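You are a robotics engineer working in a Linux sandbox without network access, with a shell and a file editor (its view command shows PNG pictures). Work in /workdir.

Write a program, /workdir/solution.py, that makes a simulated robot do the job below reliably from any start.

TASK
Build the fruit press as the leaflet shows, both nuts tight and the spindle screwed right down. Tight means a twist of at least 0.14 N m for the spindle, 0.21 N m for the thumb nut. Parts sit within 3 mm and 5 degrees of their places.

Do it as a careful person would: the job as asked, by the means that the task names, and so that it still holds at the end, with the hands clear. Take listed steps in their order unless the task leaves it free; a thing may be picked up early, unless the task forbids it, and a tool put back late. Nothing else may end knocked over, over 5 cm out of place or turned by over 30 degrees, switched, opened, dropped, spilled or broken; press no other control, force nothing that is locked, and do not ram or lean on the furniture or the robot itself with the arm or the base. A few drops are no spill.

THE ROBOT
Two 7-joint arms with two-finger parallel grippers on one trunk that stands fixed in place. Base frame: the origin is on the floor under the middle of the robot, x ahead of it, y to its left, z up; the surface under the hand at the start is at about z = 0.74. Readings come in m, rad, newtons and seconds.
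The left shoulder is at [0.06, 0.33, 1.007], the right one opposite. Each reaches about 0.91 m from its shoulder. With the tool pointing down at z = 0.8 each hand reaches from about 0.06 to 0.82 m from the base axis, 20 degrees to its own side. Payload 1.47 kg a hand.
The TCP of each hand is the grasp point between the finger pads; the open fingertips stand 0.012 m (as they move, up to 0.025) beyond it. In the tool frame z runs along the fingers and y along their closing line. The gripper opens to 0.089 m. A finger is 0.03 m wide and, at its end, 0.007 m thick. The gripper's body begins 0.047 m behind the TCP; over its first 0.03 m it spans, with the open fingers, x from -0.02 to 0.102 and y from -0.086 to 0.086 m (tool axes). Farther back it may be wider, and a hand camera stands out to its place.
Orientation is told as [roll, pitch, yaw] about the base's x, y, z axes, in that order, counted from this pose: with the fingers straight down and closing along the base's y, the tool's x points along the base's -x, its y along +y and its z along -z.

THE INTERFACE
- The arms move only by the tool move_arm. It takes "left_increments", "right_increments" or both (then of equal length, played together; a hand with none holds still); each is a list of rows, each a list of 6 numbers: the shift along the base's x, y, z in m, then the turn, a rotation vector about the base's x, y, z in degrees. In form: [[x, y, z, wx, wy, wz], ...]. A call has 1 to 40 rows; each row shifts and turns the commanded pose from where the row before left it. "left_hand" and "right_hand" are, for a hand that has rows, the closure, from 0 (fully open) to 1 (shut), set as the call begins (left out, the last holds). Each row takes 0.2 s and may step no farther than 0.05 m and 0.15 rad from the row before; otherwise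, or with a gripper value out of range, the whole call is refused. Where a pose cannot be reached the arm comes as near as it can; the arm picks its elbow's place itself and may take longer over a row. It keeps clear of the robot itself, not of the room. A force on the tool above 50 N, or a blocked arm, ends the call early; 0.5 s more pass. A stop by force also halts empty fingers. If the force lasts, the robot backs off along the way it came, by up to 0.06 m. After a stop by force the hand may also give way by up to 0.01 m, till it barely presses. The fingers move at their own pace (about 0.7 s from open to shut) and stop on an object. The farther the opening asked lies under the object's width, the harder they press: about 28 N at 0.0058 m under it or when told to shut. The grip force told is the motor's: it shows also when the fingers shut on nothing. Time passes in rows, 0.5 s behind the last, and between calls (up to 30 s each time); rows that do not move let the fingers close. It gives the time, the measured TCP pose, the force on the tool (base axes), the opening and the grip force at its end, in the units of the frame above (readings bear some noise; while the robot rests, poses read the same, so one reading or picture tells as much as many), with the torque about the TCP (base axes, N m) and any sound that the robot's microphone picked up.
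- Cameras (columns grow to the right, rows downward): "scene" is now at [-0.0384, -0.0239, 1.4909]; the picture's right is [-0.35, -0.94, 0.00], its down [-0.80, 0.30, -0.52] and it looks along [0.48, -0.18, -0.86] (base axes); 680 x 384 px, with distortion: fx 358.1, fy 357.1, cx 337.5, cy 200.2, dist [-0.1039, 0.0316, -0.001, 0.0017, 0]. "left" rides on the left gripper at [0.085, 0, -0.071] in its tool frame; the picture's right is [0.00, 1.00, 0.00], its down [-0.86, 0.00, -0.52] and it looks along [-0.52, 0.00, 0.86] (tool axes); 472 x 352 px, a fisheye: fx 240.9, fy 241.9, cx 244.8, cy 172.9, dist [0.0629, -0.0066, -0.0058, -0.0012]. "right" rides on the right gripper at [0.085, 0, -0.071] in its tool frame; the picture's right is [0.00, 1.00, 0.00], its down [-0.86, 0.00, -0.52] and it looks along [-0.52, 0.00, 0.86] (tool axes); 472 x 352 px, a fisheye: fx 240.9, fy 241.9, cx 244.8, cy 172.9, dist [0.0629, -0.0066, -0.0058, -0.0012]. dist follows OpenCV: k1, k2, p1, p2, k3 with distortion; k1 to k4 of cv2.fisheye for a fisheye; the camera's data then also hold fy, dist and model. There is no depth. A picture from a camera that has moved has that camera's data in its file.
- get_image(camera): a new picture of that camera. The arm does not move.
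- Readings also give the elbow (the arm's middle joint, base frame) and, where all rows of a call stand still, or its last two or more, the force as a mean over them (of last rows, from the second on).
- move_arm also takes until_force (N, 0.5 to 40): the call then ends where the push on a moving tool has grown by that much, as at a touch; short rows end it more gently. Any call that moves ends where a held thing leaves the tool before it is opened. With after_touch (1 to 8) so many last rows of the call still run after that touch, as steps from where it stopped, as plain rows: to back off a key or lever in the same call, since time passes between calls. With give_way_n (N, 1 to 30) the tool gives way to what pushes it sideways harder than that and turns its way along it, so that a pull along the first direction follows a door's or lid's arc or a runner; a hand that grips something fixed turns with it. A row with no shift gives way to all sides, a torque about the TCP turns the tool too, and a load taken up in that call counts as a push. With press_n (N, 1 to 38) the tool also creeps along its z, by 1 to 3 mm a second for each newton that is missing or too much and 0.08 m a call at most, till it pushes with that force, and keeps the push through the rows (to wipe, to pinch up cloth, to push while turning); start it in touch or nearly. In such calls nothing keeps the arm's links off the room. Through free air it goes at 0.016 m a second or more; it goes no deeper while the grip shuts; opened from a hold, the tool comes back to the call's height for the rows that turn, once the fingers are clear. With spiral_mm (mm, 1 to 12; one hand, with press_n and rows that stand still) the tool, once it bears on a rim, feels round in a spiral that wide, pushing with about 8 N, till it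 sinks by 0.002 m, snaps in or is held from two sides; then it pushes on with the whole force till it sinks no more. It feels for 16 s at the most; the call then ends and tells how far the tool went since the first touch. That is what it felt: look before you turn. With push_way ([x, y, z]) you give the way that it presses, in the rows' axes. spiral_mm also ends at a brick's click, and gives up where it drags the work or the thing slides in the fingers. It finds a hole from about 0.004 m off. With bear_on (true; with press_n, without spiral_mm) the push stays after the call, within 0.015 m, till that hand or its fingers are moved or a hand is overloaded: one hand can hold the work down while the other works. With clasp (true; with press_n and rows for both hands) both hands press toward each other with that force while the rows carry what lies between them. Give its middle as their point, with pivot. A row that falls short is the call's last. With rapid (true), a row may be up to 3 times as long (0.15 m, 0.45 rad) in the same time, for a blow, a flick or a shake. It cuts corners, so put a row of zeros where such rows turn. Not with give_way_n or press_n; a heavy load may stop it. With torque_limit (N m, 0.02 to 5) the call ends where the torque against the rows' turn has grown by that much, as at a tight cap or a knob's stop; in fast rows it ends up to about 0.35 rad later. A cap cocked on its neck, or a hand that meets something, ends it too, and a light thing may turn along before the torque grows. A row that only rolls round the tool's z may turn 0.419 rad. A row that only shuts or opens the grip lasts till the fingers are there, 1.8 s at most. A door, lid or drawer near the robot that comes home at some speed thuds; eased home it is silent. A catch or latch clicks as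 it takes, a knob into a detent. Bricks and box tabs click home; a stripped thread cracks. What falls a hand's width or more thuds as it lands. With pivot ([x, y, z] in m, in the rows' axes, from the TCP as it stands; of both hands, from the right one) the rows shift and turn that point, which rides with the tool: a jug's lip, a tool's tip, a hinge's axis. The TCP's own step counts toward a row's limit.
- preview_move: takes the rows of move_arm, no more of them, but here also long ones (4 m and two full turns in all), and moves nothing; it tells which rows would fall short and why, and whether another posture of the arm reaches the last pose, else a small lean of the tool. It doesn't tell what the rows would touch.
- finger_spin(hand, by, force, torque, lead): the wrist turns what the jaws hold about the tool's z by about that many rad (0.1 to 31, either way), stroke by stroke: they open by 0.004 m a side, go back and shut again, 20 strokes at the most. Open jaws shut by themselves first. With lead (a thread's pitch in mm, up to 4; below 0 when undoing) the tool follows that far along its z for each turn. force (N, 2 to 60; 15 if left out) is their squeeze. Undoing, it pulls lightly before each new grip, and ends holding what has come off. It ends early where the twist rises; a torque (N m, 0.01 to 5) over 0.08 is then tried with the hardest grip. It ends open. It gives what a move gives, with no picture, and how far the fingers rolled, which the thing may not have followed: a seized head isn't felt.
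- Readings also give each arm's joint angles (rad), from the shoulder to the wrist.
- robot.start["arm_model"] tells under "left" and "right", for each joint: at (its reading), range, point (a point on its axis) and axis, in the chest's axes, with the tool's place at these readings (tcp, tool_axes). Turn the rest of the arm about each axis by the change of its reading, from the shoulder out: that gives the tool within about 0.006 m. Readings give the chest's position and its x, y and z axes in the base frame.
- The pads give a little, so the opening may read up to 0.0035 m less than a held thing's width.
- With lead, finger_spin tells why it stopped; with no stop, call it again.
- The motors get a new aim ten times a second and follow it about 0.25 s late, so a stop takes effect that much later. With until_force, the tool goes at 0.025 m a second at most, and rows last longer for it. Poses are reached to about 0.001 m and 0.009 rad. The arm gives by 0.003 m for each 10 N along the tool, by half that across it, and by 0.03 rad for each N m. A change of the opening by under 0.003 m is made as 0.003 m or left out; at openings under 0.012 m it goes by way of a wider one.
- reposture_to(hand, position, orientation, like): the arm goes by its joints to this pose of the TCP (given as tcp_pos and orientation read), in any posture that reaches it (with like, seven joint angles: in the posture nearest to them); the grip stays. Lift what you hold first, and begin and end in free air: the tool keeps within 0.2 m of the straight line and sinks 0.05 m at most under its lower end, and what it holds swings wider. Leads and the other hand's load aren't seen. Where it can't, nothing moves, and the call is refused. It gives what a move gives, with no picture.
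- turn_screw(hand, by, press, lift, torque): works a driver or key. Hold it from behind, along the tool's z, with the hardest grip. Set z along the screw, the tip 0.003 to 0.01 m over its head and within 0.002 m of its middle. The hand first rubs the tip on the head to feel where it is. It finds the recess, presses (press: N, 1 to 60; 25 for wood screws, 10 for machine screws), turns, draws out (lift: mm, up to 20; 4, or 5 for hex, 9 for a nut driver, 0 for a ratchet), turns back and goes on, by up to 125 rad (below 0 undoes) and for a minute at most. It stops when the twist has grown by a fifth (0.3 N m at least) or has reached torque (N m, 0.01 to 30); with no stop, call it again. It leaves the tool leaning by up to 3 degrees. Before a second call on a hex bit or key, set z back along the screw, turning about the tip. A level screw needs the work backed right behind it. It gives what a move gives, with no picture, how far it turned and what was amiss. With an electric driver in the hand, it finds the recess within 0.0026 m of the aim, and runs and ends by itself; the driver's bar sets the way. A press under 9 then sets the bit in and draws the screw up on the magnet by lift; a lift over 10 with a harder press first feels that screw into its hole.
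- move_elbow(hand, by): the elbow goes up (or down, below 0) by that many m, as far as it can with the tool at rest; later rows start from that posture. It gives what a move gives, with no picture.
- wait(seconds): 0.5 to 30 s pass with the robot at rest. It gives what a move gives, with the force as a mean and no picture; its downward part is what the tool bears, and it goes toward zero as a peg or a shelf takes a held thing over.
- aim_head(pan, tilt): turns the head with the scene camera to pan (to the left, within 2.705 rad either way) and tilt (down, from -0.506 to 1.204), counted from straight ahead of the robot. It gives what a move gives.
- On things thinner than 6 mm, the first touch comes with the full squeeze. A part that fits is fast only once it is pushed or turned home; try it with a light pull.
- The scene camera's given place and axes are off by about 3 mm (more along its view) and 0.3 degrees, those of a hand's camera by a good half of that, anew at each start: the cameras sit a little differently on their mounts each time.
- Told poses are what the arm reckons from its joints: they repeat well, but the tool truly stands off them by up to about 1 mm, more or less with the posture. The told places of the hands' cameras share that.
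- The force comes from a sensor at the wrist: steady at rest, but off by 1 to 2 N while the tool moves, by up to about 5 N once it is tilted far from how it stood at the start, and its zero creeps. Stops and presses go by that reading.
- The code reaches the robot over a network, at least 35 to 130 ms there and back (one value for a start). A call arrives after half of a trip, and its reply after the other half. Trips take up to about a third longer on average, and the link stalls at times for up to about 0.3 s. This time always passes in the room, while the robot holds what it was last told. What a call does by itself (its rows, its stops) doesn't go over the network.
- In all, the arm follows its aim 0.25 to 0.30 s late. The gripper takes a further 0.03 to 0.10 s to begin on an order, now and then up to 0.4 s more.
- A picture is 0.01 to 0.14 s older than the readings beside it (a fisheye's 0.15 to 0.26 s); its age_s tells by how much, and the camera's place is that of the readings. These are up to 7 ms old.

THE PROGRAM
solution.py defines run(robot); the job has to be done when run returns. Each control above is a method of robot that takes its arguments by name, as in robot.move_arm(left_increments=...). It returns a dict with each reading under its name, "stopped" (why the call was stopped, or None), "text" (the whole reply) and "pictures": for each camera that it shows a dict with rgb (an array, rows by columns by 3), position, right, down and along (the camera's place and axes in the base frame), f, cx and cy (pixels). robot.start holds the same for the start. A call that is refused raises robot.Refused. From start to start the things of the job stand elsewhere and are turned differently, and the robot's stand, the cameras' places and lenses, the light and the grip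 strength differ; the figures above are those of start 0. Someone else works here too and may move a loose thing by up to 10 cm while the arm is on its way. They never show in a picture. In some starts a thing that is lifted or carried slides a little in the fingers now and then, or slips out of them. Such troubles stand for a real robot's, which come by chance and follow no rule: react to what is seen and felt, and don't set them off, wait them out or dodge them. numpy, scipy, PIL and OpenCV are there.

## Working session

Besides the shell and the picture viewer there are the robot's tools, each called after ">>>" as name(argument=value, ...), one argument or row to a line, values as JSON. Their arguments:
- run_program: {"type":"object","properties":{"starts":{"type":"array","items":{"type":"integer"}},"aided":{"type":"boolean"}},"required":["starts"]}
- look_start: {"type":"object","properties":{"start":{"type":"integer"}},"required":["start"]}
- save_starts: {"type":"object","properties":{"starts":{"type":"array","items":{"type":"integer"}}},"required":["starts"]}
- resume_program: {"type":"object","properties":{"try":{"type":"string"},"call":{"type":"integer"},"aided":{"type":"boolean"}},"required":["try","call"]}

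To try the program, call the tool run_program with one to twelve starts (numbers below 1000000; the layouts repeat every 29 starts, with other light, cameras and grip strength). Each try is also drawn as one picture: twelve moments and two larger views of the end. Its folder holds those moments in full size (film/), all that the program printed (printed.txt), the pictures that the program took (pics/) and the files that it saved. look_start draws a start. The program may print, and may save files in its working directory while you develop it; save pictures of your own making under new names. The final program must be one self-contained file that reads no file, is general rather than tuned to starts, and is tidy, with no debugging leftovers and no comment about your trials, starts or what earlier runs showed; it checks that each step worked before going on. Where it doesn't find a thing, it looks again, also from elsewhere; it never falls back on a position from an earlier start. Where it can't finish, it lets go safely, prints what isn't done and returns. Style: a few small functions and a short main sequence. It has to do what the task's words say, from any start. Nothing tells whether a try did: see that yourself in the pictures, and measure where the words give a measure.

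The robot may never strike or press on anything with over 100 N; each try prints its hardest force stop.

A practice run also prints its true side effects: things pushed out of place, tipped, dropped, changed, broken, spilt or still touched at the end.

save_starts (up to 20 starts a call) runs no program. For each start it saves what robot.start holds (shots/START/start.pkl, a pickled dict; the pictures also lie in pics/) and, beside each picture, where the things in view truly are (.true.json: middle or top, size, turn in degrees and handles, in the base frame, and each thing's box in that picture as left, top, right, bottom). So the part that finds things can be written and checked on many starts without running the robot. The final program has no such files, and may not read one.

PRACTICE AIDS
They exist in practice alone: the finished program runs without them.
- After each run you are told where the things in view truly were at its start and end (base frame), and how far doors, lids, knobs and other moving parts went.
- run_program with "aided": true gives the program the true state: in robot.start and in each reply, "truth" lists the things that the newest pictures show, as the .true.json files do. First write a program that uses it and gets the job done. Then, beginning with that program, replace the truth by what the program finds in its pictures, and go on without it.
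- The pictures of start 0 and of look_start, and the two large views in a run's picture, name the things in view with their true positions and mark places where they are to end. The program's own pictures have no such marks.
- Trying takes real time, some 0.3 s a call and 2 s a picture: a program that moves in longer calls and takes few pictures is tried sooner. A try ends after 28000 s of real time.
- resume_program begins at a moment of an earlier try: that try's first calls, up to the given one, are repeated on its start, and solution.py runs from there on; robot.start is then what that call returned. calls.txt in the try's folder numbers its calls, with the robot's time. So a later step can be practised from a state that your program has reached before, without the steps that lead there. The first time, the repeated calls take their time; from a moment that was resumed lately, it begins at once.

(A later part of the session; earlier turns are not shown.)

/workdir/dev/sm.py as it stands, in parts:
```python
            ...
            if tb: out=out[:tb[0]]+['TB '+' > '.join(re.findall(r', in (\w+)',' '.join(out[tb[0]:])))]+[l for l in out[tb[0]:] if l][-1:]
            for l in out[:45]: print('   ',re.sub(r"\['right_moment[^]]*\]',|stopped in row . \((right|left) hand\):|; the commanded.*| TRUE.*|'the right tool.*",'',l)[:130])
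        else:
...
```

>>> run_program(
  starts=[9,10,11,12,13,14,15,16,17,18,19,20],
  aided=true,
)

```text
start 9: the program ran to its end; ended at 773 s after 501 calls; force stops 0; side effects: none; picture: runs/024_start9/film.png
truly, at the start (base frame, m): stave middle [0.475, 0.198, 0.801], turned -107.0 degrees; stave middle [0.533, 0.144, 0.801], turned -107.0 degrees; stave middle [0.444, 0.1, 0.801], turned -107.0 degrees; stave middle [0.513, 0.079, 0.801], turned -107.0 degrees; stave middle [0.554, 0.209, 0.801], turned -107.0 degrees; stave middle [0.454, 0.133, 0.801], turned -107.0 degrees; stave middle [0.503, 0.047, 0.801], turned -107.0 degrees; stave middle [0.434, 0.068, 0.801], turned -107.0 degrees; stave middle [0.543, 0.176, 0.801], turned -107.0 degrees; stave middle [0.485, 0.23, 0.801], turned -107.0 degrees; stave middle [0.523, 0.111, 0.801], turned -107.0 degrees; stave middle [0.465, 0.165, 0.801], turned -107.0 degrees; black hoop middle [0.302, 0.175, 0.749], turned -90.0 degrees; red top hoop middle [0.501, -0.348, 0.75], turned 163.0 degrees; pressing plate middle [0.304, -0.587, 0.761], turned -92.0 degrees; pressing block middle [0.543, -0.483, 0.806], turned -90.0 degrees
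truly, at the end (base frame, m): stave middle [0.521, -0.143, 0.751], turned -26.0 degrees; stave middle [0.442, -0.072, 0.829], turned -29.0 degrees; stave middle [0.36, -0.12, 0.829], turned -90.0 degrees; stave middle [0.463, -0.092, 0.829], turned -61.0 degrees; stave middle [0.415, -0.065, 0.829], turned -180.0 degrees; stave middle [0.442, -0.167, 0.829], turned -150.0 degrees; stave middle [0.388, -0.072, 0.829], turned -148.0 degrees; stave middle [0.367, -0.093, 0.829], turned -119.0 degrees; stave middle [0.47, -0.12, 0.829], turned -90.0 degrees; stave middle [0.415, -0.175, 0.829], turned -180.0 degrees; stave middle [0.463, -0.147, 0.829], turned -121.0 degrees; stave middle [0.512, -0.218, 0.746], turned 135.0 degrees; black hoop middle [0.302, 0.175, 0.749], turned -90.0 degrees; red top hoop middle [0.501, -0.348, 0.75], turned 163.0 degrees; pressing plate middle [0.416, -0.119, 0.795], turned -17.0 degrees; pressing block middle [0.416, -0.12, 0.854], turned -45.0 degrees
CRASH Trouble('there is no way to grip the stave')

start 10: the program ran to its end; ended at 1443 s after 714 calls; force stops 0; side effects: none; picture: runs/024_start10/film.png
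truly, at the start (base frame, m): stave middle [0.496, 0.151, 0.801], turned -85.0 degrees; stave middle [0.571, 0.123, 0.801], turned -85.0 degrees; stave middle [0.505, 0.049, 0.801], turned -85.0 degrees; stave middle [0.576, 0.055, 0.801], turned -85.0 degrees; stave middle [0.565, 0.191, 0.801], turned -85.0 degrees; stave middle [0.502, 0.083, 0.801], turned -85.0 degrees; stave middle [0.579, 0.021, 0.801], turned -85.0 degrees; stave middle [0.507, 0.015, 0.801], turned -85.0 degrees; stave middle [0.568, 0.157, 0.801], turned -85.0 degrees; stave middle [0.494, 0.185, 0.801], turned -85.0 degrees; stave middle [0.574, 0.089, 0.801], turned -85.0 degrees; stave middle [0.499, 0.117, 0.801], turned -85.0 degrees; black hoop middle [0.352, 0.142, 0.749], turned 103.0 degrees; red top hoop middle [0.553, -0.439, 0.75], turned -7.0 degrees; pressing plate middle [0.648, -0.608, 0.761], turned 130.0 degrees; pressing block middle [0.47, -0.64, 0.806], turned -54.0 degrees
truly, at the end (base frame, m): stave middle [0.52, -0.17, 0.829], turned -90.0 degrees; stave middle [0.513, -0.197, 0.829], turned -120.0 degrees; stave middle [0.418, -0.197, 0.829], turned -60.0 degrees; stave middle [0.513, -0.142, 0.829], turned 120.0 degrees; stave middle [0.417, -0.143, 0.829], turned -120.0 degrees; stave middle [0.438, -0.217, 0.829], turned -30.0 degrees; stave middle [0.465, -0.225, 0.829], turned 0.0 degrees; stave middle [0.41, -0.17, 0.829], turned -90.0 degrees; stave middle [0.493, -0.218, 0.829], turned -150.0 degrees; stave middle [0.465, -0.115, 0.829], turned 0.0 degrees; stave middle [0.492, -0.123, 0.829], turned 150.0 degrees; stave middle [0.438, -0.122, 0.829], turned 30.0 degrees; black hoop middle [0.466, -0.17, 0.799], turned 0.0 degrees; red top hoop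 middle [0.466, -0.17, 0.877], turned 0.0 degrees; pressing plate middle [0.466, -0.17, 0.795], turned 175.0 degrees; pressing block middle [0.466, -0.171, 0.854], turned -8.0 degrees

start 11: the program ran to its end; ended at 1035 s after 746 calls; force stops 0; side effects: none; picture: runs/024_start11/film.png
truly, at the start (base frame, m): stave middle [0.5, 0.122, 0.801], turned -95.0 degrees; stave middle [0.568, 0.081, 0.801], turned -95.0 degrees; stave middle [0.49, 0.02, 0.801], turned -95.0 degrees; stave middle [0.562, 0.013, 0.801], turned -95.0 degrees; stave middle [0.574, 0.149, 0.801], turned -95.0 degrees; stave middle [0.493, 0.054, 0.801], turned -95.0 degrees; stave middle [0.559, -0.02, 0.801], turned -95.0 degrees; stave middle [0.487, -0.014, 0.801], turned -95.0 degrees; stave middle [0.571, 0.115, 0.801], turned -95.0 degrees; stave middle [0.503, 0.155, 0.801], turned -95.0 degrees; stave middle [0.565, 0.047, 0.801], turned -95.0 degrees; stave middle [0.497, 0.088, 0.801], turned -95.0 degrees; black hoop middle [0.366, 0.139, 0.749], turned -87.0 degrees; red top hoop middle [0.541, -0.457, 0.75], turned 0.0 degrees; pressing plate middle [0.485, -0.626, 0.761], turned 139.0 degrees; pressing block middle [0.607, -0.612, 0.806], turned -52.0 degrees
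truly, at the end (base frame, m): stave middle [0.5, 0.122, 0.801], turned -95.0 degrees; stave middle [0.568, 0.081, 0.801], turned -95.0 degrees; stave middle [0.49, 0.02, 0.801], turned -95.0 degrees; stave middle [0.562, 0.013, 0.801], turned -95.0 degrees; stave middle [0.574, 0.149, 0.801], turned -95.0 degrees; stave middle [0.493, 0.054, 0.801], turned -95.0 degrees; stave middle [0.559, -0.02, 0.801], turned -95.0 degrees; stave middle [0.487, -0.014, 0.801], turned -95.0 degrees; stave middle [0.571, 0.115, 0.801], turned -95.0 degrees; stave middle [0.503, 0.156, 0.801], turned -95.0 degrees; stave middle [0.565, 0.047, 0.801], turned -95.0 degrees; stave middle [0.496, 0.088, 0.801], turned -95.0 degrees; black hoop middle [0.366, 0.139, 0.749], turned -87.0 degrees; red top hoop middle [0.541, -0.457, 0.75], turned 0.0 degrees; pressing plate middle [0.466, -0.17, 0.795], turned -167.0 degrees; pressing block middle [0.599, -0.084, 0.762], turned 159.0 degrees
CRASH Trouble('there is no way to grip the block')

start 12: the program ran to its end; ended at 1654 s after 794 calls; force stops 0; side effects: none; picture: runs/024_start12/film.png
truly, at the start (base frame, m): stave middle [0.464, 0.033, 0.801], turned -67.0 degrees; stave middle [0.543, 0.03, 0.801], turned -67.0 degrees; stave middle [0.504, -0.061, 0.801], turned -67.0 degrees; stave middle [0.57, -0.033, 0.801], turned -67.0 degrees; stave middle [0.516, 0.092, 0.801], turned -67.0 degrees; stave middle [0.49, -0.03, 0.801], turned -67.0 degrees; stave middle [0.583, -0.064, 0.801], turned -67.0 degrees; stave middle [0.517, -0.092, 0.801], turned -67.0 degrees; stave middle [0.53, 0.061, 0.801], turned -67.0 degrees; stave middle [0.45, 0.064, 0.801], turned -67.0 degrees; stave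 middle [0.557, -0.002, 0.801], turned -67.0 degrees; stave middle [0.477, 0.001, 0.801], turned -67.0 degrees; black hoop middle [0.315, 0.172, 0.749], turned 85.0 degrees; red top hoop middle [0.526, -0.442, 0.75], turned -153.0 degrees; pressing plate middle [0.482, -0.632, 0.761], turned 121.0 degrees; pressing block middle [0.593, -0.618, 0.806], turned -30.0 degrees
truly, at the end (base frame, m): stave middle [0.388, -0.122, 0.829], turned 31.0 degrees; stave middle [0.388, -0.218, 0.829], turned 151.0 degrees; stave middle [0.463, -0.143, 0.829], turned 120.0 degrees; stave middle [0.415, -0.115, 0.829], turned 0.0 degrees; stave middle [0.367, -0.197, 0.829], turned 120.0 degrees; stave middle [0.415, -0.225, 0.829], turned 0.0 degrees; stave middle [0.36, -0.17, 0.829], turned -90.0 degrees; stave middle [0.443, -0.217, 0.829], turned -150.0 degrees; stave middle [0.463, -0.197, 0.829], turned -120.0 degrees; stave middle [0.367, -0.142, 0.829], turned 60.0 degrees; black hoop middle [0.416, -0.17, 0.799], turned 1.0 degrees; red top hoop middle [0.415, -0.17, 0.877], turned -180.0 degrees; pressing plate middle [0.416, -0.17, 0.795], turned -179.0 degrees; pressing block middle [0.416, -0.17, 0.854], turned 36.0 degrees; crossbar middle [0.415, -0.17, 0.932], turned 90.0 degrees; spindle middle [0.415, -0.17, 0.956], turned -115.0 degrees

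start 13: the program ran to its end; ended at 432 s after 272 calls; force stops 0; side effects: tq stave1 is still touched; picture: runs/024_start13/film.png
truly, at the start (base frame, m): stave middle [0.545, 0.172, 0.801], turned -109.0 degrees; stave middle [0.602, 0.116, 0.801], turned -109.0 degrees; stave middle [0.512, 0.076, 0.801], turned -109.0 degrees; stave middle [0.58, 0.052, 0.801], turned -109.0 degrees; stave middle [0.624, 0.181, 0.801], turned -109.0 degrees; stave middle [0.523, 0.108, 0.801], turned -109.0 degrees; stave middle [0.569, 0.02, 0.801], turned -109.0 degrees; stave middle [0.501, 0.043, 0.801], turned -109.0 degrees; stave middle [0.613, 0.148, 0.801], turned -109.0 degrees; stave middle [0.556, 0.204, 0.801], turned -109.0 degrees; stave middle [0.591, 0.084, 0.801], turned -109.0 degrees; stave middle [0.534, 0.14, 0.801], turned -109.0 degrees; black hoop middle [0.363, 0.114, 0.749], turned -72.0 degrees; red top hoop middle [0.556, -0.295, 0.75], turned 82.0 degrees; pressing plate middle [0.436, -0.526, 0.761], turned -90.0 degrees; pressing block middle [0.532, -0.526, 0.806], turned -119.0 degrees
truly, at the end (base frame, m): stave middle [0.545, 0.172, 0.801], turned -109.0 degrees; stave middle [0.512, -0.149, 0.842], turned 60.0 degrees; stave middle [0.511, 0.075, 0.801], turned -109.0 degrees; stave middle [0.52, -0.12, 0.829], turned -90.0 degrees; stave middle [0.465, -0.065, 0.829], turned -180.0 degrees; stave middle [0.523, 0.107, 0.801], turned -109.0 degrees; stave middle [0.465, -0.175, 0.829], turned 180.0 degrees; stave middle [0.5, 0.043, 0.801], turned -109.0 degrees; stave middle [0.512, -0.093, 0.829], turned -60.0 degrees; stave middle [0.493, -0.072, 0.829], turned 150.0 degrees; stave middle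 [0.591, 0.084, 0.801], turned -109.0 degrees; stave middle [0.534, 0.139, 0.801], turned -109.0 degrees; black hoop middle [0.363, 0.114, 0.749], turned -72.0 degrees; red top hoop middle [0.556, -0.295, 0.75], turned 82.0 degrees; pressing plate middle [0.465, -0.12, 0.795], turned -30.0 degrees; pressing block middle [0.465, -0.12, 0.854], turned -59.0 degrees
CRASH Refused('row 4 steps farther than a row can; nothing moved')

start 14: the program ran to its end; ended at 993 s after 587 calls; force stops 0; side effects: none; picture: runs/024_start14/film.png
truly, at the start (base frame, m): stave middle [0.668, 0.18, 0.801], turned -83.0 degrees; stave middle [0.744, 0.155, 0.801], turned -83.0 degrees; stave middle [0.681, 0.078, 0.801], turned -83.0 degrees; stave middle [0.752, 0.087, 0.801], turned -83.0 degrees; stave middle [0.735, 0.222, 0.801], turned -83.0 degrees; stave middle [0.677, 0.112, 0.801], turned -83.0 degrees; stave middle [0.757, 0.054, 0.801], turned -83.0 degrees; stave middle [0.685, 0.045, 0.801], turned -83.0 degrees; stave middle [0.739, 0.189, 0.801], turned -83.0 degrees; stave middle [0.664, 0.213, 0.801], turned -83.0 degrees; stave middle [0.748, 0.121, 0.801], turned -83.0 degrees; stave middle [0.672, 0.146, 0.801], turned -83.0 degrees; black hoop middle [0.52, 0.033, 0.749], turned -90.0 degrees; red top hoop middle [0.677, -0.39, 0.75], turned -141.0 degrees; pressing plate middle [0.86, -0.531, 0.761], turned -15.0 degrees; pressing block middle [0.709, -0.694, 0.806], turned 127.0 degrees
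truly, at the end (base frame, m): stave middle [0.668, 0.179, 0.801], turned -83.0 degrees; stave middle [0.615, -0.225, 0.829], turned 0.0 degrees; stave middle [0.67, -0.17, 0.829], turned -90.0 degrees; stave middle [0.752, 0.087, 0.801], turned -83.0 degrees; stave middle [0.615, -0.115, 0.829], turned 0.0 degrees; stave middle [0.676, 0.112, 0.801], turned -83.0 degrees; stave middle [0.757, 0.054, 0.801], turned -83.0 degrees; stave middle [0.662, -0.142, 0.829], turned 119.0 degrees; stave middle [0.676, -0.122, 0.829], turned -60.0 degrees; stave middle [0.643, -0.122, 0.829], turned 151.0 degrees; stave middle [0.748, 0.121, 0.801], turned -83.0 degrees; stave middle [0.672, 0.146, 0.801], turned -83.0 degrees; black hoop middle [0.52, 0.033, 0.749], turned -90.0 degrees; red top hoop middle [0.677, -0.39, 0.75], turned -141.0 degrees; pressing plate middle [0.615, -0.17, 0.795], turned 17.0 degrees; pressing block middle [0.616, -0.171, 0.854], turned 173.0 degrees
CRASH Trouble('the stave could not be put in its place')

start 15: the program ran to its end; ended at 1456 s after 722 calls; force stops 1, the hardest at 60 N; side effects: none; picture: runs/024_start15/film.png
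truly, at the start (base frame, m): stave middle [0.522, 0.073, 0.801], turned -90.0 degrees; stave middle [0.595, 0.04, 0.801], turned -90.0 degrees; stave middle [0.523, -0.029, 0.801], turned -90.0 degrees; stave middle [0.595, -0.028, 0.801], turned -90.0 degrees; stave middle [0.594, 0.108, 0.801], turned -90.0 degrees; stave middle [0.523, 0.005, 0.801], turned -90.0 degrees; stave middle [0.596, -0.062, 0.801], turned -90.0 degrees; stave middle [0.524, -0.063, 0.801], turned -90.0 degrees; stave middle [0.594, 0.074, 0.801], turned -90.0 degrees; stave middle [0.522, 0.107, 0.801], turned -90.0 degrees; stave middle [0.595, 0.006, 0.801], turned -90.0 degrees; stave middle [0.523, 0.039, 0.801], turned -90.0 degrees; black hoop middle [0.472, 0.224, 0.749], turned -180.0 degrees; red top hoop middle [0.528, -0.442, 0.75], turned -87.0 degrees; pressing plate middle [0.433, -0.636, 0.761], turned -55.0 degrees; pressing block middle [0.606, -0.61, 0.806], turned -4.0 degrees
truly, at the end (base frame, m): stave middle [0.513, -0.193, 0.829], turned 120.0 degrees; stave middle [0.493, -0.172, 0.829], turned 150.0 degrees; stave middle [0.418, -0.247, 0.829], turned 121.0 degrees; stave middle [0.438, -0.172, 0.829], turned -150.0 degrees; stave middle [0.465, -0.165, 0.829], turned 0.0 degrees; stave middle [0.412, -0.22, 0.829], turned 90.0 degrees; stave middle [0.514, -0.248, 0.829], turned -120.0 degrees; stave middle [0.438, -0.267, 0.829], turned 148.0 degrees; stave middle [0.52, -0.22, 0.829], turned -90.0 degrees; stave middle [0.465, -0.275, 0.829], turned -1.0 degrees; stave middle [0.493, -0.267, 0.829], turned -150.0 degrees; stave middle [0.418, -0.193, 0.829], turned 60.0 degrees; black hoop middle [0.466, -0.219, 0.799], turned 180.0 degrees; red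 top hoop middle [0.466, -0.22, 0.877], turned 0.0 degrees; pressing plate middle [0.464, -0.221, 0.795], turned -15.0 degrees; pressing block middle [0.464, -0.221, 0.854], turned 11.0 degrees

start 16: the program ran to its end; ended at 1171 s after 593 calls; force stops 0; side effects: none; picture: runs/024_start16/film.png
truly, at the start (base frame, m): stave middle [0.507, -0.015, 0.801], turned -72.0 degrees; stave middle [0.586, -0.026, 0.801], turned -72.0 degrees; stave middle [0.538, -0.112, 0.801], turned -72.0 degrees; stave middle [0.606, -0.09, 0.801], turned -72.0 degrees; stave middle [0.565, 0.039, 0.801], turned -72.0 degrees; stave middle [0.527, -0.08, 0.801], turned -72.0 degrees; stave middle [0.617, -0.123, 0.801], turned -72.0 degrees; stave middle [0.548, -0.145, 0.801], turned -72.0 degrees; stave middle [0.575, 0.007, 0.801], turned -72.0 degrees; stave middle [0.496, 0.017, 0.801], turned -72.0 degrees; stave middle [0.596, -0.058, 0.801], turned -72.0 degrees; stave middle [0.517, -0.048, 0.801], turned -72.0 degrees; black hoop middle [0.37, 0.138, 0.749], turned 93.0 degrees; red top hoop middle [0.591, -0.539, 0.75], turned -92.0 degrees; pressing plate middle [0.432, -0.672, 0.761], turned -127.0 degrees; pressing block middle [0.704, -0.686, 0.806], turned 17.0 degrees
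truly, at the end (base frame, m): stave middle [0.437, -0.222, 0.829], turned 31.0 degrees; stave middle [0.493, -0.222, 0.829], turned 150.0 degrees; stave middle [0.418, -0.297, 0.829], turned 120.0 degrees; stave middle [0.512, -0.242, 0.829], turned 120.0 degrees; stave middle [0.465, -0.215, 0.829], turned 0.0 degrees; stave middle [0.41, -0.27, 0.829], turned 90.0 degrees; stave middle [0.465, -0.325, 0.829], turned 0.0 degrees; stave middle [0.438, -0.317, 0.829], turned 150.0 degrees; stave middle [0.52, -0.27, 0.829], turned -89.0 degrees; stave middle [0.493, -0.318, 0.829], turned -150.0 degrees; stave middle [0.513, -0.298, 0.829], turned -120.0 degrees; stave middle [0.417, -0.242, 0.829], turned 60.0 degrees; black hoop middle [0.464, -0.27, 0.799], turned -1.0 degrees; red top hoop middle [0.466, -0.27, 0.877], turned -1.0 degrees; pressing plate middle [0.466, -0.27, 0.795], turned -67.0 degrees; pressing block middle [0.465, -0.269, 0.854], turned 62.0 degrees
CRASH Trouble('there is no way to grip the spindle')

start 17: the program ran to its end; ended at 172 s after 93 calls; force stops 0; side effects: none; picture: runs/024_start17/film.png
truly, at the start (base frame, m): stave middle [0.656, 0.124, 0.801], turned -70.0 degrees; stave middle [0.735, 0.117, 0.801], turned -70.0 degrees; stave middle [0.691, 0.028, 0.801], turned -70.0 degrees; stave middle [0.759, 0.053, 0.801], turned -70.0 degrees; stave middle [0.712, 0.181, 0.801], turned -70.0 degrees; stave middle [0.68, 0.06, 0.801], turned -70.0 degrees; stave middle [0.771, 0.021, 0.801], turned -70.0 degrees; stave middle [0.703, -0.003, 0.801], turned -70.0 degrees; stave middle [0.724, 0.149, 0.801], turned -70.0 degrees; stave middle [0.644, 0.156, 0.801], turned -70.0 degrees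; stave middle [0.747, 0.085, 0.801], turned -70.0 degrees; stave middle [0.668, 0.092, 0.801], turned -70.0 degrees; black hoop middle [0.487, 0.054, 0.749], turned -85.0 degrees; red top hoop middle [0.723, -0.465, 0.75], turned -111.0 degrees; pressing plate middle [0.516, -0.674, 0.761], turned 74.0 degrees; pressing block middle [0.691, -0.649, 0.806], turned -115.0 degrees
truly, at the end (base frame, m): stave middle [0.656, 0.124, 0.801], turned -70.0 degrees; stave middle [0.735, 0.117, 0.801], turned -70.0 degrees; stave middle [0.691, 0.028, 0.801], turned -70.0 degrees; stave middle [0.759, 0.053, 0.801], turned -70.0 degrees; stave middle [0.712, 0.181, 0.801], turned -70.0 degrees; stave middle [0.68, 0.06, 0.801], turned -70.0 degrees; stave middle [0.771, 0.021, 0.801], turned -70.0 degrees; stave middle [0.703, -0.003, 0.801], turned -70.0 degrees; stave middle [0.724, 0.149, 0.801], turned -70.0 degrees; stave middle [0.644, 0.156, 0.801], turned -70.0 degrees; stave middle [0.747, 0.085, 0.801], turned -70.0 degrees; stave middle [0.668, 0.092, 0.801], turned -70.0 degrees; black hoop middle [0.487, 0.054, 0.749], turned -85.0 degrees; red top hoop middle [0.723, -0.465, 0.75], turned -111.0 degrees; pressing plate middle [0.617, -0.169, 0.795], turned 119.0 degrees; pressing block middle [0.635, -0.573, 0.762], turned -145.0 degrees
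CRASH Trouble('there is no way to grip the block')

start 18: the program ran to its end; ended at 614 s after 368 calls; force stops 2, the hardest at 61 N; side effects: none; picture: runs/024_start18/film.png
truly, at the start (base frame, m): stave middle [0.572, 0.185, 0.801], turned -97.0 degrees; stave middle [0.639, 0.142, 0.801], turned -97.0 degrees; stave middle [0.56, 0.083, 0.801], turned -97.0 degrees; stave middle [0.631, 0.075, 0.801], turned -97.0 degrees; stave middle [0.648, 0.21, 0.801], turned -97.0 degrees; stave middle [0.564, 0.117, 0.801], turned -97.0 degrees; stave middle [0.627, 0.041, 0.801], turned -97.0 degrees; stave middle [0.556, 0.05, 0.801], turned -97.0 degrees; stave middle [0.644, 0.176, 0.801], turned -97.0 degrees; stave middle [0.576, 0.218, 0.801], turned -97.0 degrees; stave middle [0.635, 0.108, 0.801], turned -97.0 degrees; stave middle [0.568, 0.151, 0.801], turned -97.0 degrees; black hoop middle [0.386, 0.11, 0.749], turned -86.0 degrees; red top hoop middle [0.607, -0.356, 0.75], turned -174.0 degrees; pressing plate middle [0.64, -0.517, 0.761], turned 161.0 degrees; pressing block middle [0.527, -0.604, 0.806], turned 165.0 degrees
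truly, at the end (base frame, m): stave middle [0.563, -0.143, 0.829], turned -60.0 degrees; stave middle [0.639, 0.141, 0.801], turned -97.0 degrees; stave middle [0.57, -0.17, 0.829], turned -91.0 degrees; stave middle [0.609, 0.059, 0.815], turned -97.0 degrees; stave middle [0.543, -0.123, 0.829], turned -30.0 degrees; stave middle [0.563, -0.198, 0.829], turned -120.0 degrees; stave middle [0.487, -0.122, 0.829], turned -149.0 degrees; stave middle [0.515, -0.115, 0.829], turned 0.0 degrees; stave middle [0.643, 0.175, 0.801], turned -97.0 degrees; stave middle [0.515, -0.225, 0.829], turned 180.0 degrees; stave middle [0.634, 0.108, 0.801], turned -97.0 degrees; stave middle [0.542, -0.218, 0.829], turned -150.0 degrees; black hoop middle [0.386, 0.11, 0.749], turned -86.0 degrees; red top hoop middle [0.607, -0.356, 0.75], turned -174.0 degrees; pressing plate middle [0.517, -0.17, 0.795], turned -156.0 degrees; pressing block middle [0.517, -0.17, 0.854], turned -150.0 degrees
CRASH Trouble('stopped in row 4 (right hand): the force on the tool passed its limit at 61 N (the readings are from after the stop); the commanded pose is now the measured one')

start 19: the program ran to its end; ended at 569 s after 361 calls; force stops 1, the hardest at 240 N; side effects: none; picture: runs/024_start19/film.png
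truly, at the start (base frame, m): stave middle [0.487, 0.194, 0.801], turned -81.0 degrees; stave middle [0.564, 0.172, 0.801], turned -81.0 degrees; stave middle [0.503, 0.094, 0.801], turned -81.0 degrees; stave middle [0.574, 0.104, 0.801], turned -81.0 degrees; stave middle [0.553, 0.239, 0.801], turned -81.0 degrees; stave middle [0.498, 0.127, 0.801], turned -81.0 degrees; stave middle [0.579, 0.071, 0.801], turned -81.0 degrees; stave middle [0.508, 0.06, 0.801], turned -81.0 degrees; stave middle [0.559, 0.205, 0.801], turned -81.0 degrees; stave middle [0.482, 0.228, 0.801], turned -81.0 degrees; stave middle [0.569, 0.138, 0.801], turned -81.0 degrees; stave middle [0.493, 0.161, 0.801], turned -81.0 degrees; black hoop middle [0.338, 0.15, 0.749], turned -82.0 degrees; red top hoop middle [0.537, -0.348, 0.75], turned -121.0 degrees; pressing plate middle [0.6, -0.611, 0.761], turned -96.0 degrees; pressing block middle [0.542, -0.494, 0.806], turned -96.0 degrees
truly, at the end (base frame, m): stave middle [0.513, -0.092, 0.829], turned 121.0 degrees; stave middle [0.54, 0.094, 0.815], turned -92.0 degrees; stave middle [0.503, 0.093, 0.801], turned -81.0 degrees; stave middle [0.437, -0.072, 0.829], turned 30.0 degrees; stave middle [0.493, -0.167, 0.829], turned -149.0 degrees; stave middle [0.465, -0.175, 0.829], turned 0.0 degrees; stave middle [0.508, 0.06, 0.801], turned -81.0 degrees; stave middle [0.558, 0.205, 0.801], turned -81.0 degrees; stave middle [0.465, -0.065, 0.829], turned -1.0 degrees; stave middle [0.512, -0.147, 0.829], turned -120.0 degrees; stave middle [0.492, -0.072, 0.829], turned 150.0 degrees; black hoop middle [0.338, 0.15, 0.749], turned -82.0 degrees; red top hoop middle [0.537, -0.348, 0.75], turned -121.0 degrees; pressing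 plate middle [0.466, -0.119, 0.795], turned -36.0 degrees; pressing block middle [0.466, -0.119, 0.854], turned -49.0 degrees; crossbar middle [0.347, -0.083, 0.748], turned -73.0 degrees
CRASH Trouble('stopped in row 4 (right hand): the force on the tool passed its limit at 240 N (the readings are from after the stop); the commanded pose is now the measured one')

start 20: the program ran to its end; ended at 1448 s after 680 calls; force stops 0; side effects: none; picture: runs/024_start20/film.png
truly, at the start (base frame, m): stave middle [0.461, 0.087, 0.801], turned -66.0 degrees; stave middle [0.541, 0.085, 0.801], turned -66.0 degrees; stave middle [0.502, -0.006, 0.801], turned -66.0 degrees; stave middle [0.568, 0.023, 0.801], turned -66.0 degrees; stave middle [0.513, 0.148, 0.801], turned -66.0 degrees; stave middle [0.489, 0.025, 0.801], turned -66.0 degrees; stave middle [0.582, -0.008, 0.801], turned -66.0 degrees; stave middle [0.516, -0.037, 0.801], turned -66.0 degrees; stave middle [0.527, 0.116, 0.801], turned -66.0 degrees; stave middle [0.448, 0.119, 0.801], turned -66.0 degrees; stave middle [0.555, 0.054, 0.801], turned -66.0 degrees; stave middle [0.475, 0.056, 0.801], turned -66.0 degrees; black hoop middle [0.314, 0.179, 0.749], turned -101.0 degrees; red top hoop middle [0.5, -0.347, 0.75], turned 114.0 degrees; pressing plate middle [0.611, -0.525, 0.761], turned -92.0 degrees; pressing block middle [0.325, -0.614, 0.806], turned -41.0 degrees
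truly, at the end (base frame, m): stave middle [0.388, -0.073, 0.829], turned 30.0 degrees; stave middle [0.442, -0.073, 0.829], turned 150.0 degrees; stave middle [0.388, -0.168, 0.829], turned 150.0 degrees; stave middle [0.463, -0.093, 0.829], turned -60.0 degrees; stave middle [0.415, -0.065, 0.829], turned 0.0 degrees; stave middle [0.367, -0.148, 0.829], turned 120.0 degrees; stave middle [0.415, -0.175, 0.829], turned 0.0 degrees; stave middle [0.36, -0.12, 0.829], turned -91.0 degrees; stave middle [0.47, -0.12, 0.829], turned -90.0 degrees; stave middle [0.443, -0.168, 0.829], turned -149.0 degrees; stave middle [0.463, -0.148, 0.829], turned -119.0 degrees; stave middle [0.368, -0.093, 0.829], turned 60.0 degrees; black hoop middle [0.415, -0.121, 0.799], turned -180.0 degrees; red top hoop middle [0.416, -0.12, 0.877], turned -179.0 degrees; pressing plate middle [0.415, -0.12, 0.795], turned -46.0 degrees; pressing block middle [0.415, -0.119, 0.854], turned 33.0 degrees
```

```bash
cd /workdir; sed -i 's/for l in out\[:45\]/for l in (out if len(out)<22 else out[:14]+["..."]+out[-6:])/' dev/sm.py; python dev/sm.py 024_start9 024_start13 024_start18 024_start19
```

```text
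== 024_start9 16 plans; last: 
  ok: pla blo
     88 160s PLAN stave base [55. 0. 34.] r x0 z99 lean0 c1.7 tw21/63 st0.61
     90 169s hover rack 0.61 [-0.21 0.25 0.] [0. 0. 0.03]
     96 176s gripped 0.88 12.00 [0. -0.2 0.]
    stave:  the held thing left the tool
     103 188s lies at stave 0.32 [-0.49 0.37 -3.46] [-1.49 -1.07 0.38]
     105 193s found stave 0.39+0.54 [384.22 61.74 751.36] t90 0.34+0.38 [576.7 126.59 746.21] t89
     111 204s found stave 0.41+0.37 [458.76 146.49 795.] t0 0.30+0.41 [601.39 17.2 744.98] t89
     125 224s found stave 0.68+0.48 [178.14 -392.99 750.05] t90 0.68+0.43 [177.67 -286.66 749.19] t93
     126 224s found stave 0.60+0.55 [310.49 -321.51 795.] t0 0.70+0.34 [183.85 -211.55 752.1] t90
     132 245s found stave 0.70+0.44 [179.69 -210.93 751.55] t90 0.69+0.44 [179.66 -371.69 751.89] t90
  ok: staL staL staL staL staL
     276 452s PLAN stave base [47.63 -27.5 34.] l x4 z99 lean0 c1.7 tw-81/-70 st0.45
     278 459s hover rack 0.54 [0.19 0.42 0.] [0. 0. 0.06]
     283 465s gripped 0.56 12.00 [-0.1 0.3 0.4]
    stave:  the held thing left the tool
     294 486s lies at stave 0.65 [1.1 -0.42 -1.76] [-0.25 -0.27 -0.14]
     294 486s PLAN stave base [47.63 -27.5 34.] r x-4 z99 lean0 c1.7 tw29/36 st0.57
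     296 492s hover rack 0.47 [0.13 0.43 0.] [0. 0. -0.01]
     302 499s gripped 0.37 12.00 [0.1 -0.1 0.]
    stave: stopped in row 10 (right hand): the held thing left the tool
     309 511s lies at stave 0.63 [-0.33 0.52 1.05] [-0.08 0.06 -1.52]
  ok: sta
     336 549s PLAN stave base [27.5 -47.63 34.] r x0 z99 lean0 c1.7 tw22/7 st0.57
     338 554s hover rack 0.50 [-0.79 -1.61 0.] [0. 0. 0.05]
     342 559s gripped 1.06 12.00 [0.2 0.4 0.]
     349 568s in hand stave 0.46 foot [15.48 -1.87 3.1] [-0.7 -7.44 -0.75]
     357 576s in hand stave 0.23 foot [-0.23 -1.52 0.74] [-1.34 0.51 0.51]
     363 580s in hand stave 0.22 foot [4.49 -1.35 0.71] [-1.22 -1.98 0.47]
     369 584s in hand stave 0.23 foot [3.29 -1.29 0.81] [-1.19 -1.35 0.5]
     375 589s in hand stave 0.26 foot [-2.47 -1.4 0.96] [-1.16 1.61 0.47]
     381 593s in hand stave 0.26 foot [3.48 -1.54 0.37] [-1.28 -1.47 0.65]
    stave: the stave does not go in
     392 619s lies at stave 0.36 [0.56 -0.21 2.6] [-0.52 -0.99 -3.46]
     394 624s found stave 1.16+0.79 [512.98 -218.29 746.4] t92 1.02+0.77 [522.06 -142.67 751.28] t90
     400 635s found stave 1.13+0.73 [513.67 -218.14 744.6] t90 1.00+0.69 [523.23 -143.42 750.33] t90
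  ok: sta sta sta
     475 737s PLAN stave base [-55. 0. 34.] r x-4 z99 lean0 c1.7 tw25/56 st0.51
     477 743s hover rack 0.64 [-0.08 -0. 0.] [0. 0. -0.1]
     482 749s gripped 1.12 12.00 [0. 0.1 -0.1]
     489 757s in hand stave 0.85 foot [-0.74 0.48 -0.65] [0.96 -0.37 0.03]
     492 761s anchor 0.64 [0.01 -0.24 0.12] [0. 0. 0.14]
     498 770s touch [0.13 0. -0.69] [-0.2 0.1 0.6] 12.00
     501 773s sits stave 0.67 [2.69 -0.51 -0.85] [-0.06 -1.57 0.67]
    TB run > run > mount_staves > install
    <run_path>.Trouble: there is no way to grip the stave
== 024_start13 8 plans; last: 
     30 78s PLAN plate base [0. 0. 34.] r x0 z17 lean0 c0.0 tw-2/2 st0.35
     32 86s hover plate 0.68 [0.45 -0.8 0.] [0. 0. 0.]
     38 93s gripped 0.79 24.00 [0.2 0.2 0.6]
     45 102s in hand plate 0.76 foot [-2.28 -0.27 -1.6] [-0.09 0.78 0.01]
     48 106s anchor 0.74 [0.29 -0.05 0.36] [0. 0. 0.04]
     53 113s touch [0.77 0.63 12.23] [0.7 0.5 -0.6] 24.00
     59 118s in hand plate 0.75 foot [-0.57 0.21 0.12] [0.05 0.13 -0.03]
     62 122s anchor 0.77 [0.41 -0.11 0.2] [0. 0. 0.]
     68 131s touch [0.16 -0. -1.39] [-0.6 -0.7 4.4] 24.00
     71 134s sits plate 0.67 [0.19 1.04 1.54] [0.37 2.53 0.07]
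     75 141s found block 1.45+0.95 [530.64 -526.94 805.] t0 0.61+0.67 [415.7 -378.87 759.74] t91
  ok: blo sta sta staL staL staL
     248 395s PLAN stave base [47.63 -27.5 34.] l x8 z99 lean0 c2.1 tw92/-73 st0.52
     250 402s hover rack 0.71 [-0.74 0.62 0.] [0. 0. 0.05]
     256 409s gripped 0.44 12.00 [-0.1 -0.2 -0.5]
     263 421s in hand stave 0.79 foot [1.61 -2. -1.03] [-0.65 -0.86 0.01]
     266 425s anchor 0.67 [0.02 -0.13 0.21] [0. 0. -0.09]
     271 432s touch [-0.29 0.44 11.43] [-0.2 -0.1 -0.7] 12.00
    TB run > run > mount_staves > install > put > enter > travel > move > play > call > call > call > _answer
    Refused: row 4 steps farther than a row can; nothing moved
== 024_start18 12 plans; last: 
     30 79s PLAN plate base [0. 0. 34.] r x0 z17 lean0 c0.0 tw3/-4 st0.54
     32 85s hover plate 0.51 [-0.71 -0.92 0.] [0. 0. 0.]
     35 90s gripped 0.22 23.90 [-0.1 0.2 0.5]
    plate:  the held thing left the tool
     42 102s lies at plate 0.55 [0.51 3.05 -2.64] [-1.07 -1.57 0.16]
  ok: pla blo
     95 182s PLAN stave base [55. 0. 34.] r x0 z99 lean0 c1.7 tw44/73 st0.58
     97 190s hover rack 0.57 [-0.36 1.2 0.] [0. 0. 0.13]
     100 194s gripped 1.16 12.00 [-0.1 0. 0.1]
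     107 203s in hand stave 0.69 foot [2.38 -1.59 -1.39] [-0.38 -1.4 -0.74]
     110 207s anchor 0.71 [-0. -0.49 0.39] [0. 0. 0.]
     115 213s touch [1.1 -1.03 21.41] [-0.2 0.4 0.5] 12.00
     121 218s in hand stave 0.78 foot [-2.3 -0.15 -5.43] [0.27 1.04 1.59]
     124 223s anchor 0.72 [-0.24 -0.14 0.17] [0. 0. -0.06]
     130 232s touch [0.06 0.73 0.48] [-1.4 -0.3 6.7] 12.00
     133 235s sits stave 0.69 [-0.05 0.25 -0.97] [0.59 0.2 -1.63]
  ok: sta
     158 272s PLAN stave base [0. 55. 34.] r x0 z87 lean0 c2.0 tw-44/65 st0.56
     160 279s hover rack 0.60 [-0.38 -0.29 0.] [0. 0. -0.27]
     164 284s gripped 0.49 22.10 [-0.3 0.1 0.]
     171 294s in hand stave 0.77 foot [1.51 -2.74 -0.73] [-0.84 -0.12 -0.34]
     174 298s anchor 0.54 [0.15 -0.14 0.] [0. 0. 0.]
     178 304s touch [-0.1 0.84 15.4] [-0.2 0. -0.5] 22.10
     184 309s in hand stave 0.80 foot [-0.27 -0.17 -2.19] [0.98 0.35 -0.29]
     187 313s anchor 0.52 [0.07 0.07 0.44] [0. 0. 0.02]
     191 320s touch [0.55 0.71 -0.18] [-1.4 -1.1 5.6] 22.10
     194 323s sits stave 0.54 [0.24 0.12 0.69] [-0.36 0.18 0.41]
  ok: staL staL sta sta sta
     333 536s PLAN stave base [-47.63 27.5 34.] r x-4 z99 lean0 c1.7 tw48/36 st0.63
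     335 542s hover rack 0.68 [-0.72 -0.43 0.] [0. 0. -0.22]
     338 547s gripped 0.80 12.00 [-0.2 0.2 0.2]
    stave:  the held thing left the tool
     345 560s lies at stave 0.28 [-0.19 -1.72 -1.72] [-0.73 0.47 3.55]
     347 565s found stave 0.38+0.43 [694.66 78.89 751.19] t90 0.35+0.31 [386.96 26.91 795.] t0
     353 576s found stave 0.30+0.55 [517.69 -66.97 741.09] t98 0.49+0.30 [616.07 49.85 795.] t0
     365 596s found stave 0.53+0.54 [669.62 -860.83 795.] t0 0.53+0.52 [598.09 -861.2 795.] t0
     367 611s found stave 0.59+0.64 [458.26 -1072.59 795.] t0 0.67+0.55 [474.66 -1055.81 751.08] t91
    TB run > run > mount_staves > install > recover > locate > look_around > look_at > travel > move
    <run_path>.Trouble:  the force on the tool passed its limit at 61 N (the readings are from after the stop)
== 024_start19 11 plans; last: 
  ok: pla blo sta sta
     130 224s PLAN stave base [0. 55. 34.] r x0 z87 lean-15 c2.1 tw-48/61 st0.58
     132 230s hover rack 0.72 [0.47 -0.63 0.] [0. 0. -0.02]
     138 236s gripped 1.02 22.00 [-0.3 0.2 0.2]
     145 246s in hand stave 0.83 foot [-2.6 1.98 -0.8] [0.53 0.67 -0.08]
     148 250s anchor 0.65 [-0.13 0.26 0.05] [0. 0. 0.05]
     152 256s touch [0.37 -0.18 12.23] [-0.7 -0.2 -0.6] 22.00
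     158 260s in hand stave 0.84 foot [0.46 -0.83 0.13] [-0.82 -0.39 0.66]
     161 264s anchor 0.56 [-0.13 0.19 -0.43] [0. 0. -0.14]
     167 272s touch [0.13 -0.06 3.21] [-0.5 0.1 0.4] 22.00
     170 275s sits stave 0.80 [-0.2 -0.5 0.34] [-0.2 0.17 -1.23]
     170 275s PLAN stave base [-0. -55. 34.] r x0 z87 lean0 c2.0 tw-29/69 st0.59
     172 280s hover rack 0.65 [-0.52 -0.44 0.] [0. 0. -0.04]
     178 287s gripped 1.18 22.00 [-0.5 0.3 0.3]
     185 295s in hand stave 0.84 foot [-2.98 1.03 -0.27] [0.41 0.91 -0.23]
     188 299s anchor 0.71 [-0.42 0.41 -0.52] [0. 0. 0.12]
     193 306s touch [-0.1 -0.26 13.5] [-0.4 0. -0.2] 22.00
     199 310s in hand stave 0.88 foot [0.53 -0.07 -0.06] [-0.05 -0.41 0.33]
     202 314s anchor 0.63 [-0.27 0.18 -0.58] [0. 0. 0.02]
     206 321s touch [0.38 -0.2 -0.69] [-0.9 -0.7 0.] 22.00
     209 323s sits stave 0.76 [0.33 -0.28 -0.91] [-0.38 0.09 0.03]
  ok: sta sta sta staL
     324 490s PLAN stave base [-47.63 27.5 34.] l x4 z99 lean0 c1.7 tw-63/-70 st0.47
     326 497s hover rack 0.71 [-0.8 -0.65 0.] [0. 0. -0.01]
     332 504s gripped 0.66 12.10 [-0.5 0.4 0.5]
    stave:  the held thing left the tool
     340 520s found stave 0.41+0.63 [430.54 50.27 751.17] t90 0.36+0.43 [646.18 -42.24 745.53] t90
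     346 531s found stave 0.55+0.40 [539.41 92.66 795.] t0 0.31+0.55 [461.78 -15.17 741.96] t81
     358 550s found stave 0.53+0.58 [566.76 -809.86 795.] t0 0.59+0.52 [681.3 -809.1 795.] t0
     360 566s found stave 0.75+0.60 [612.65 -932.86 750.88] t91 0.76+0.52 [457.37 -904.41 751.36] t89
    TB run > run > mount_staves > install > recover > locate > look_around > look_at > travel > move
    <run_path>.Trouble:  the force on the tool passed its limit at 240 N (the readings are from after the stop)
```

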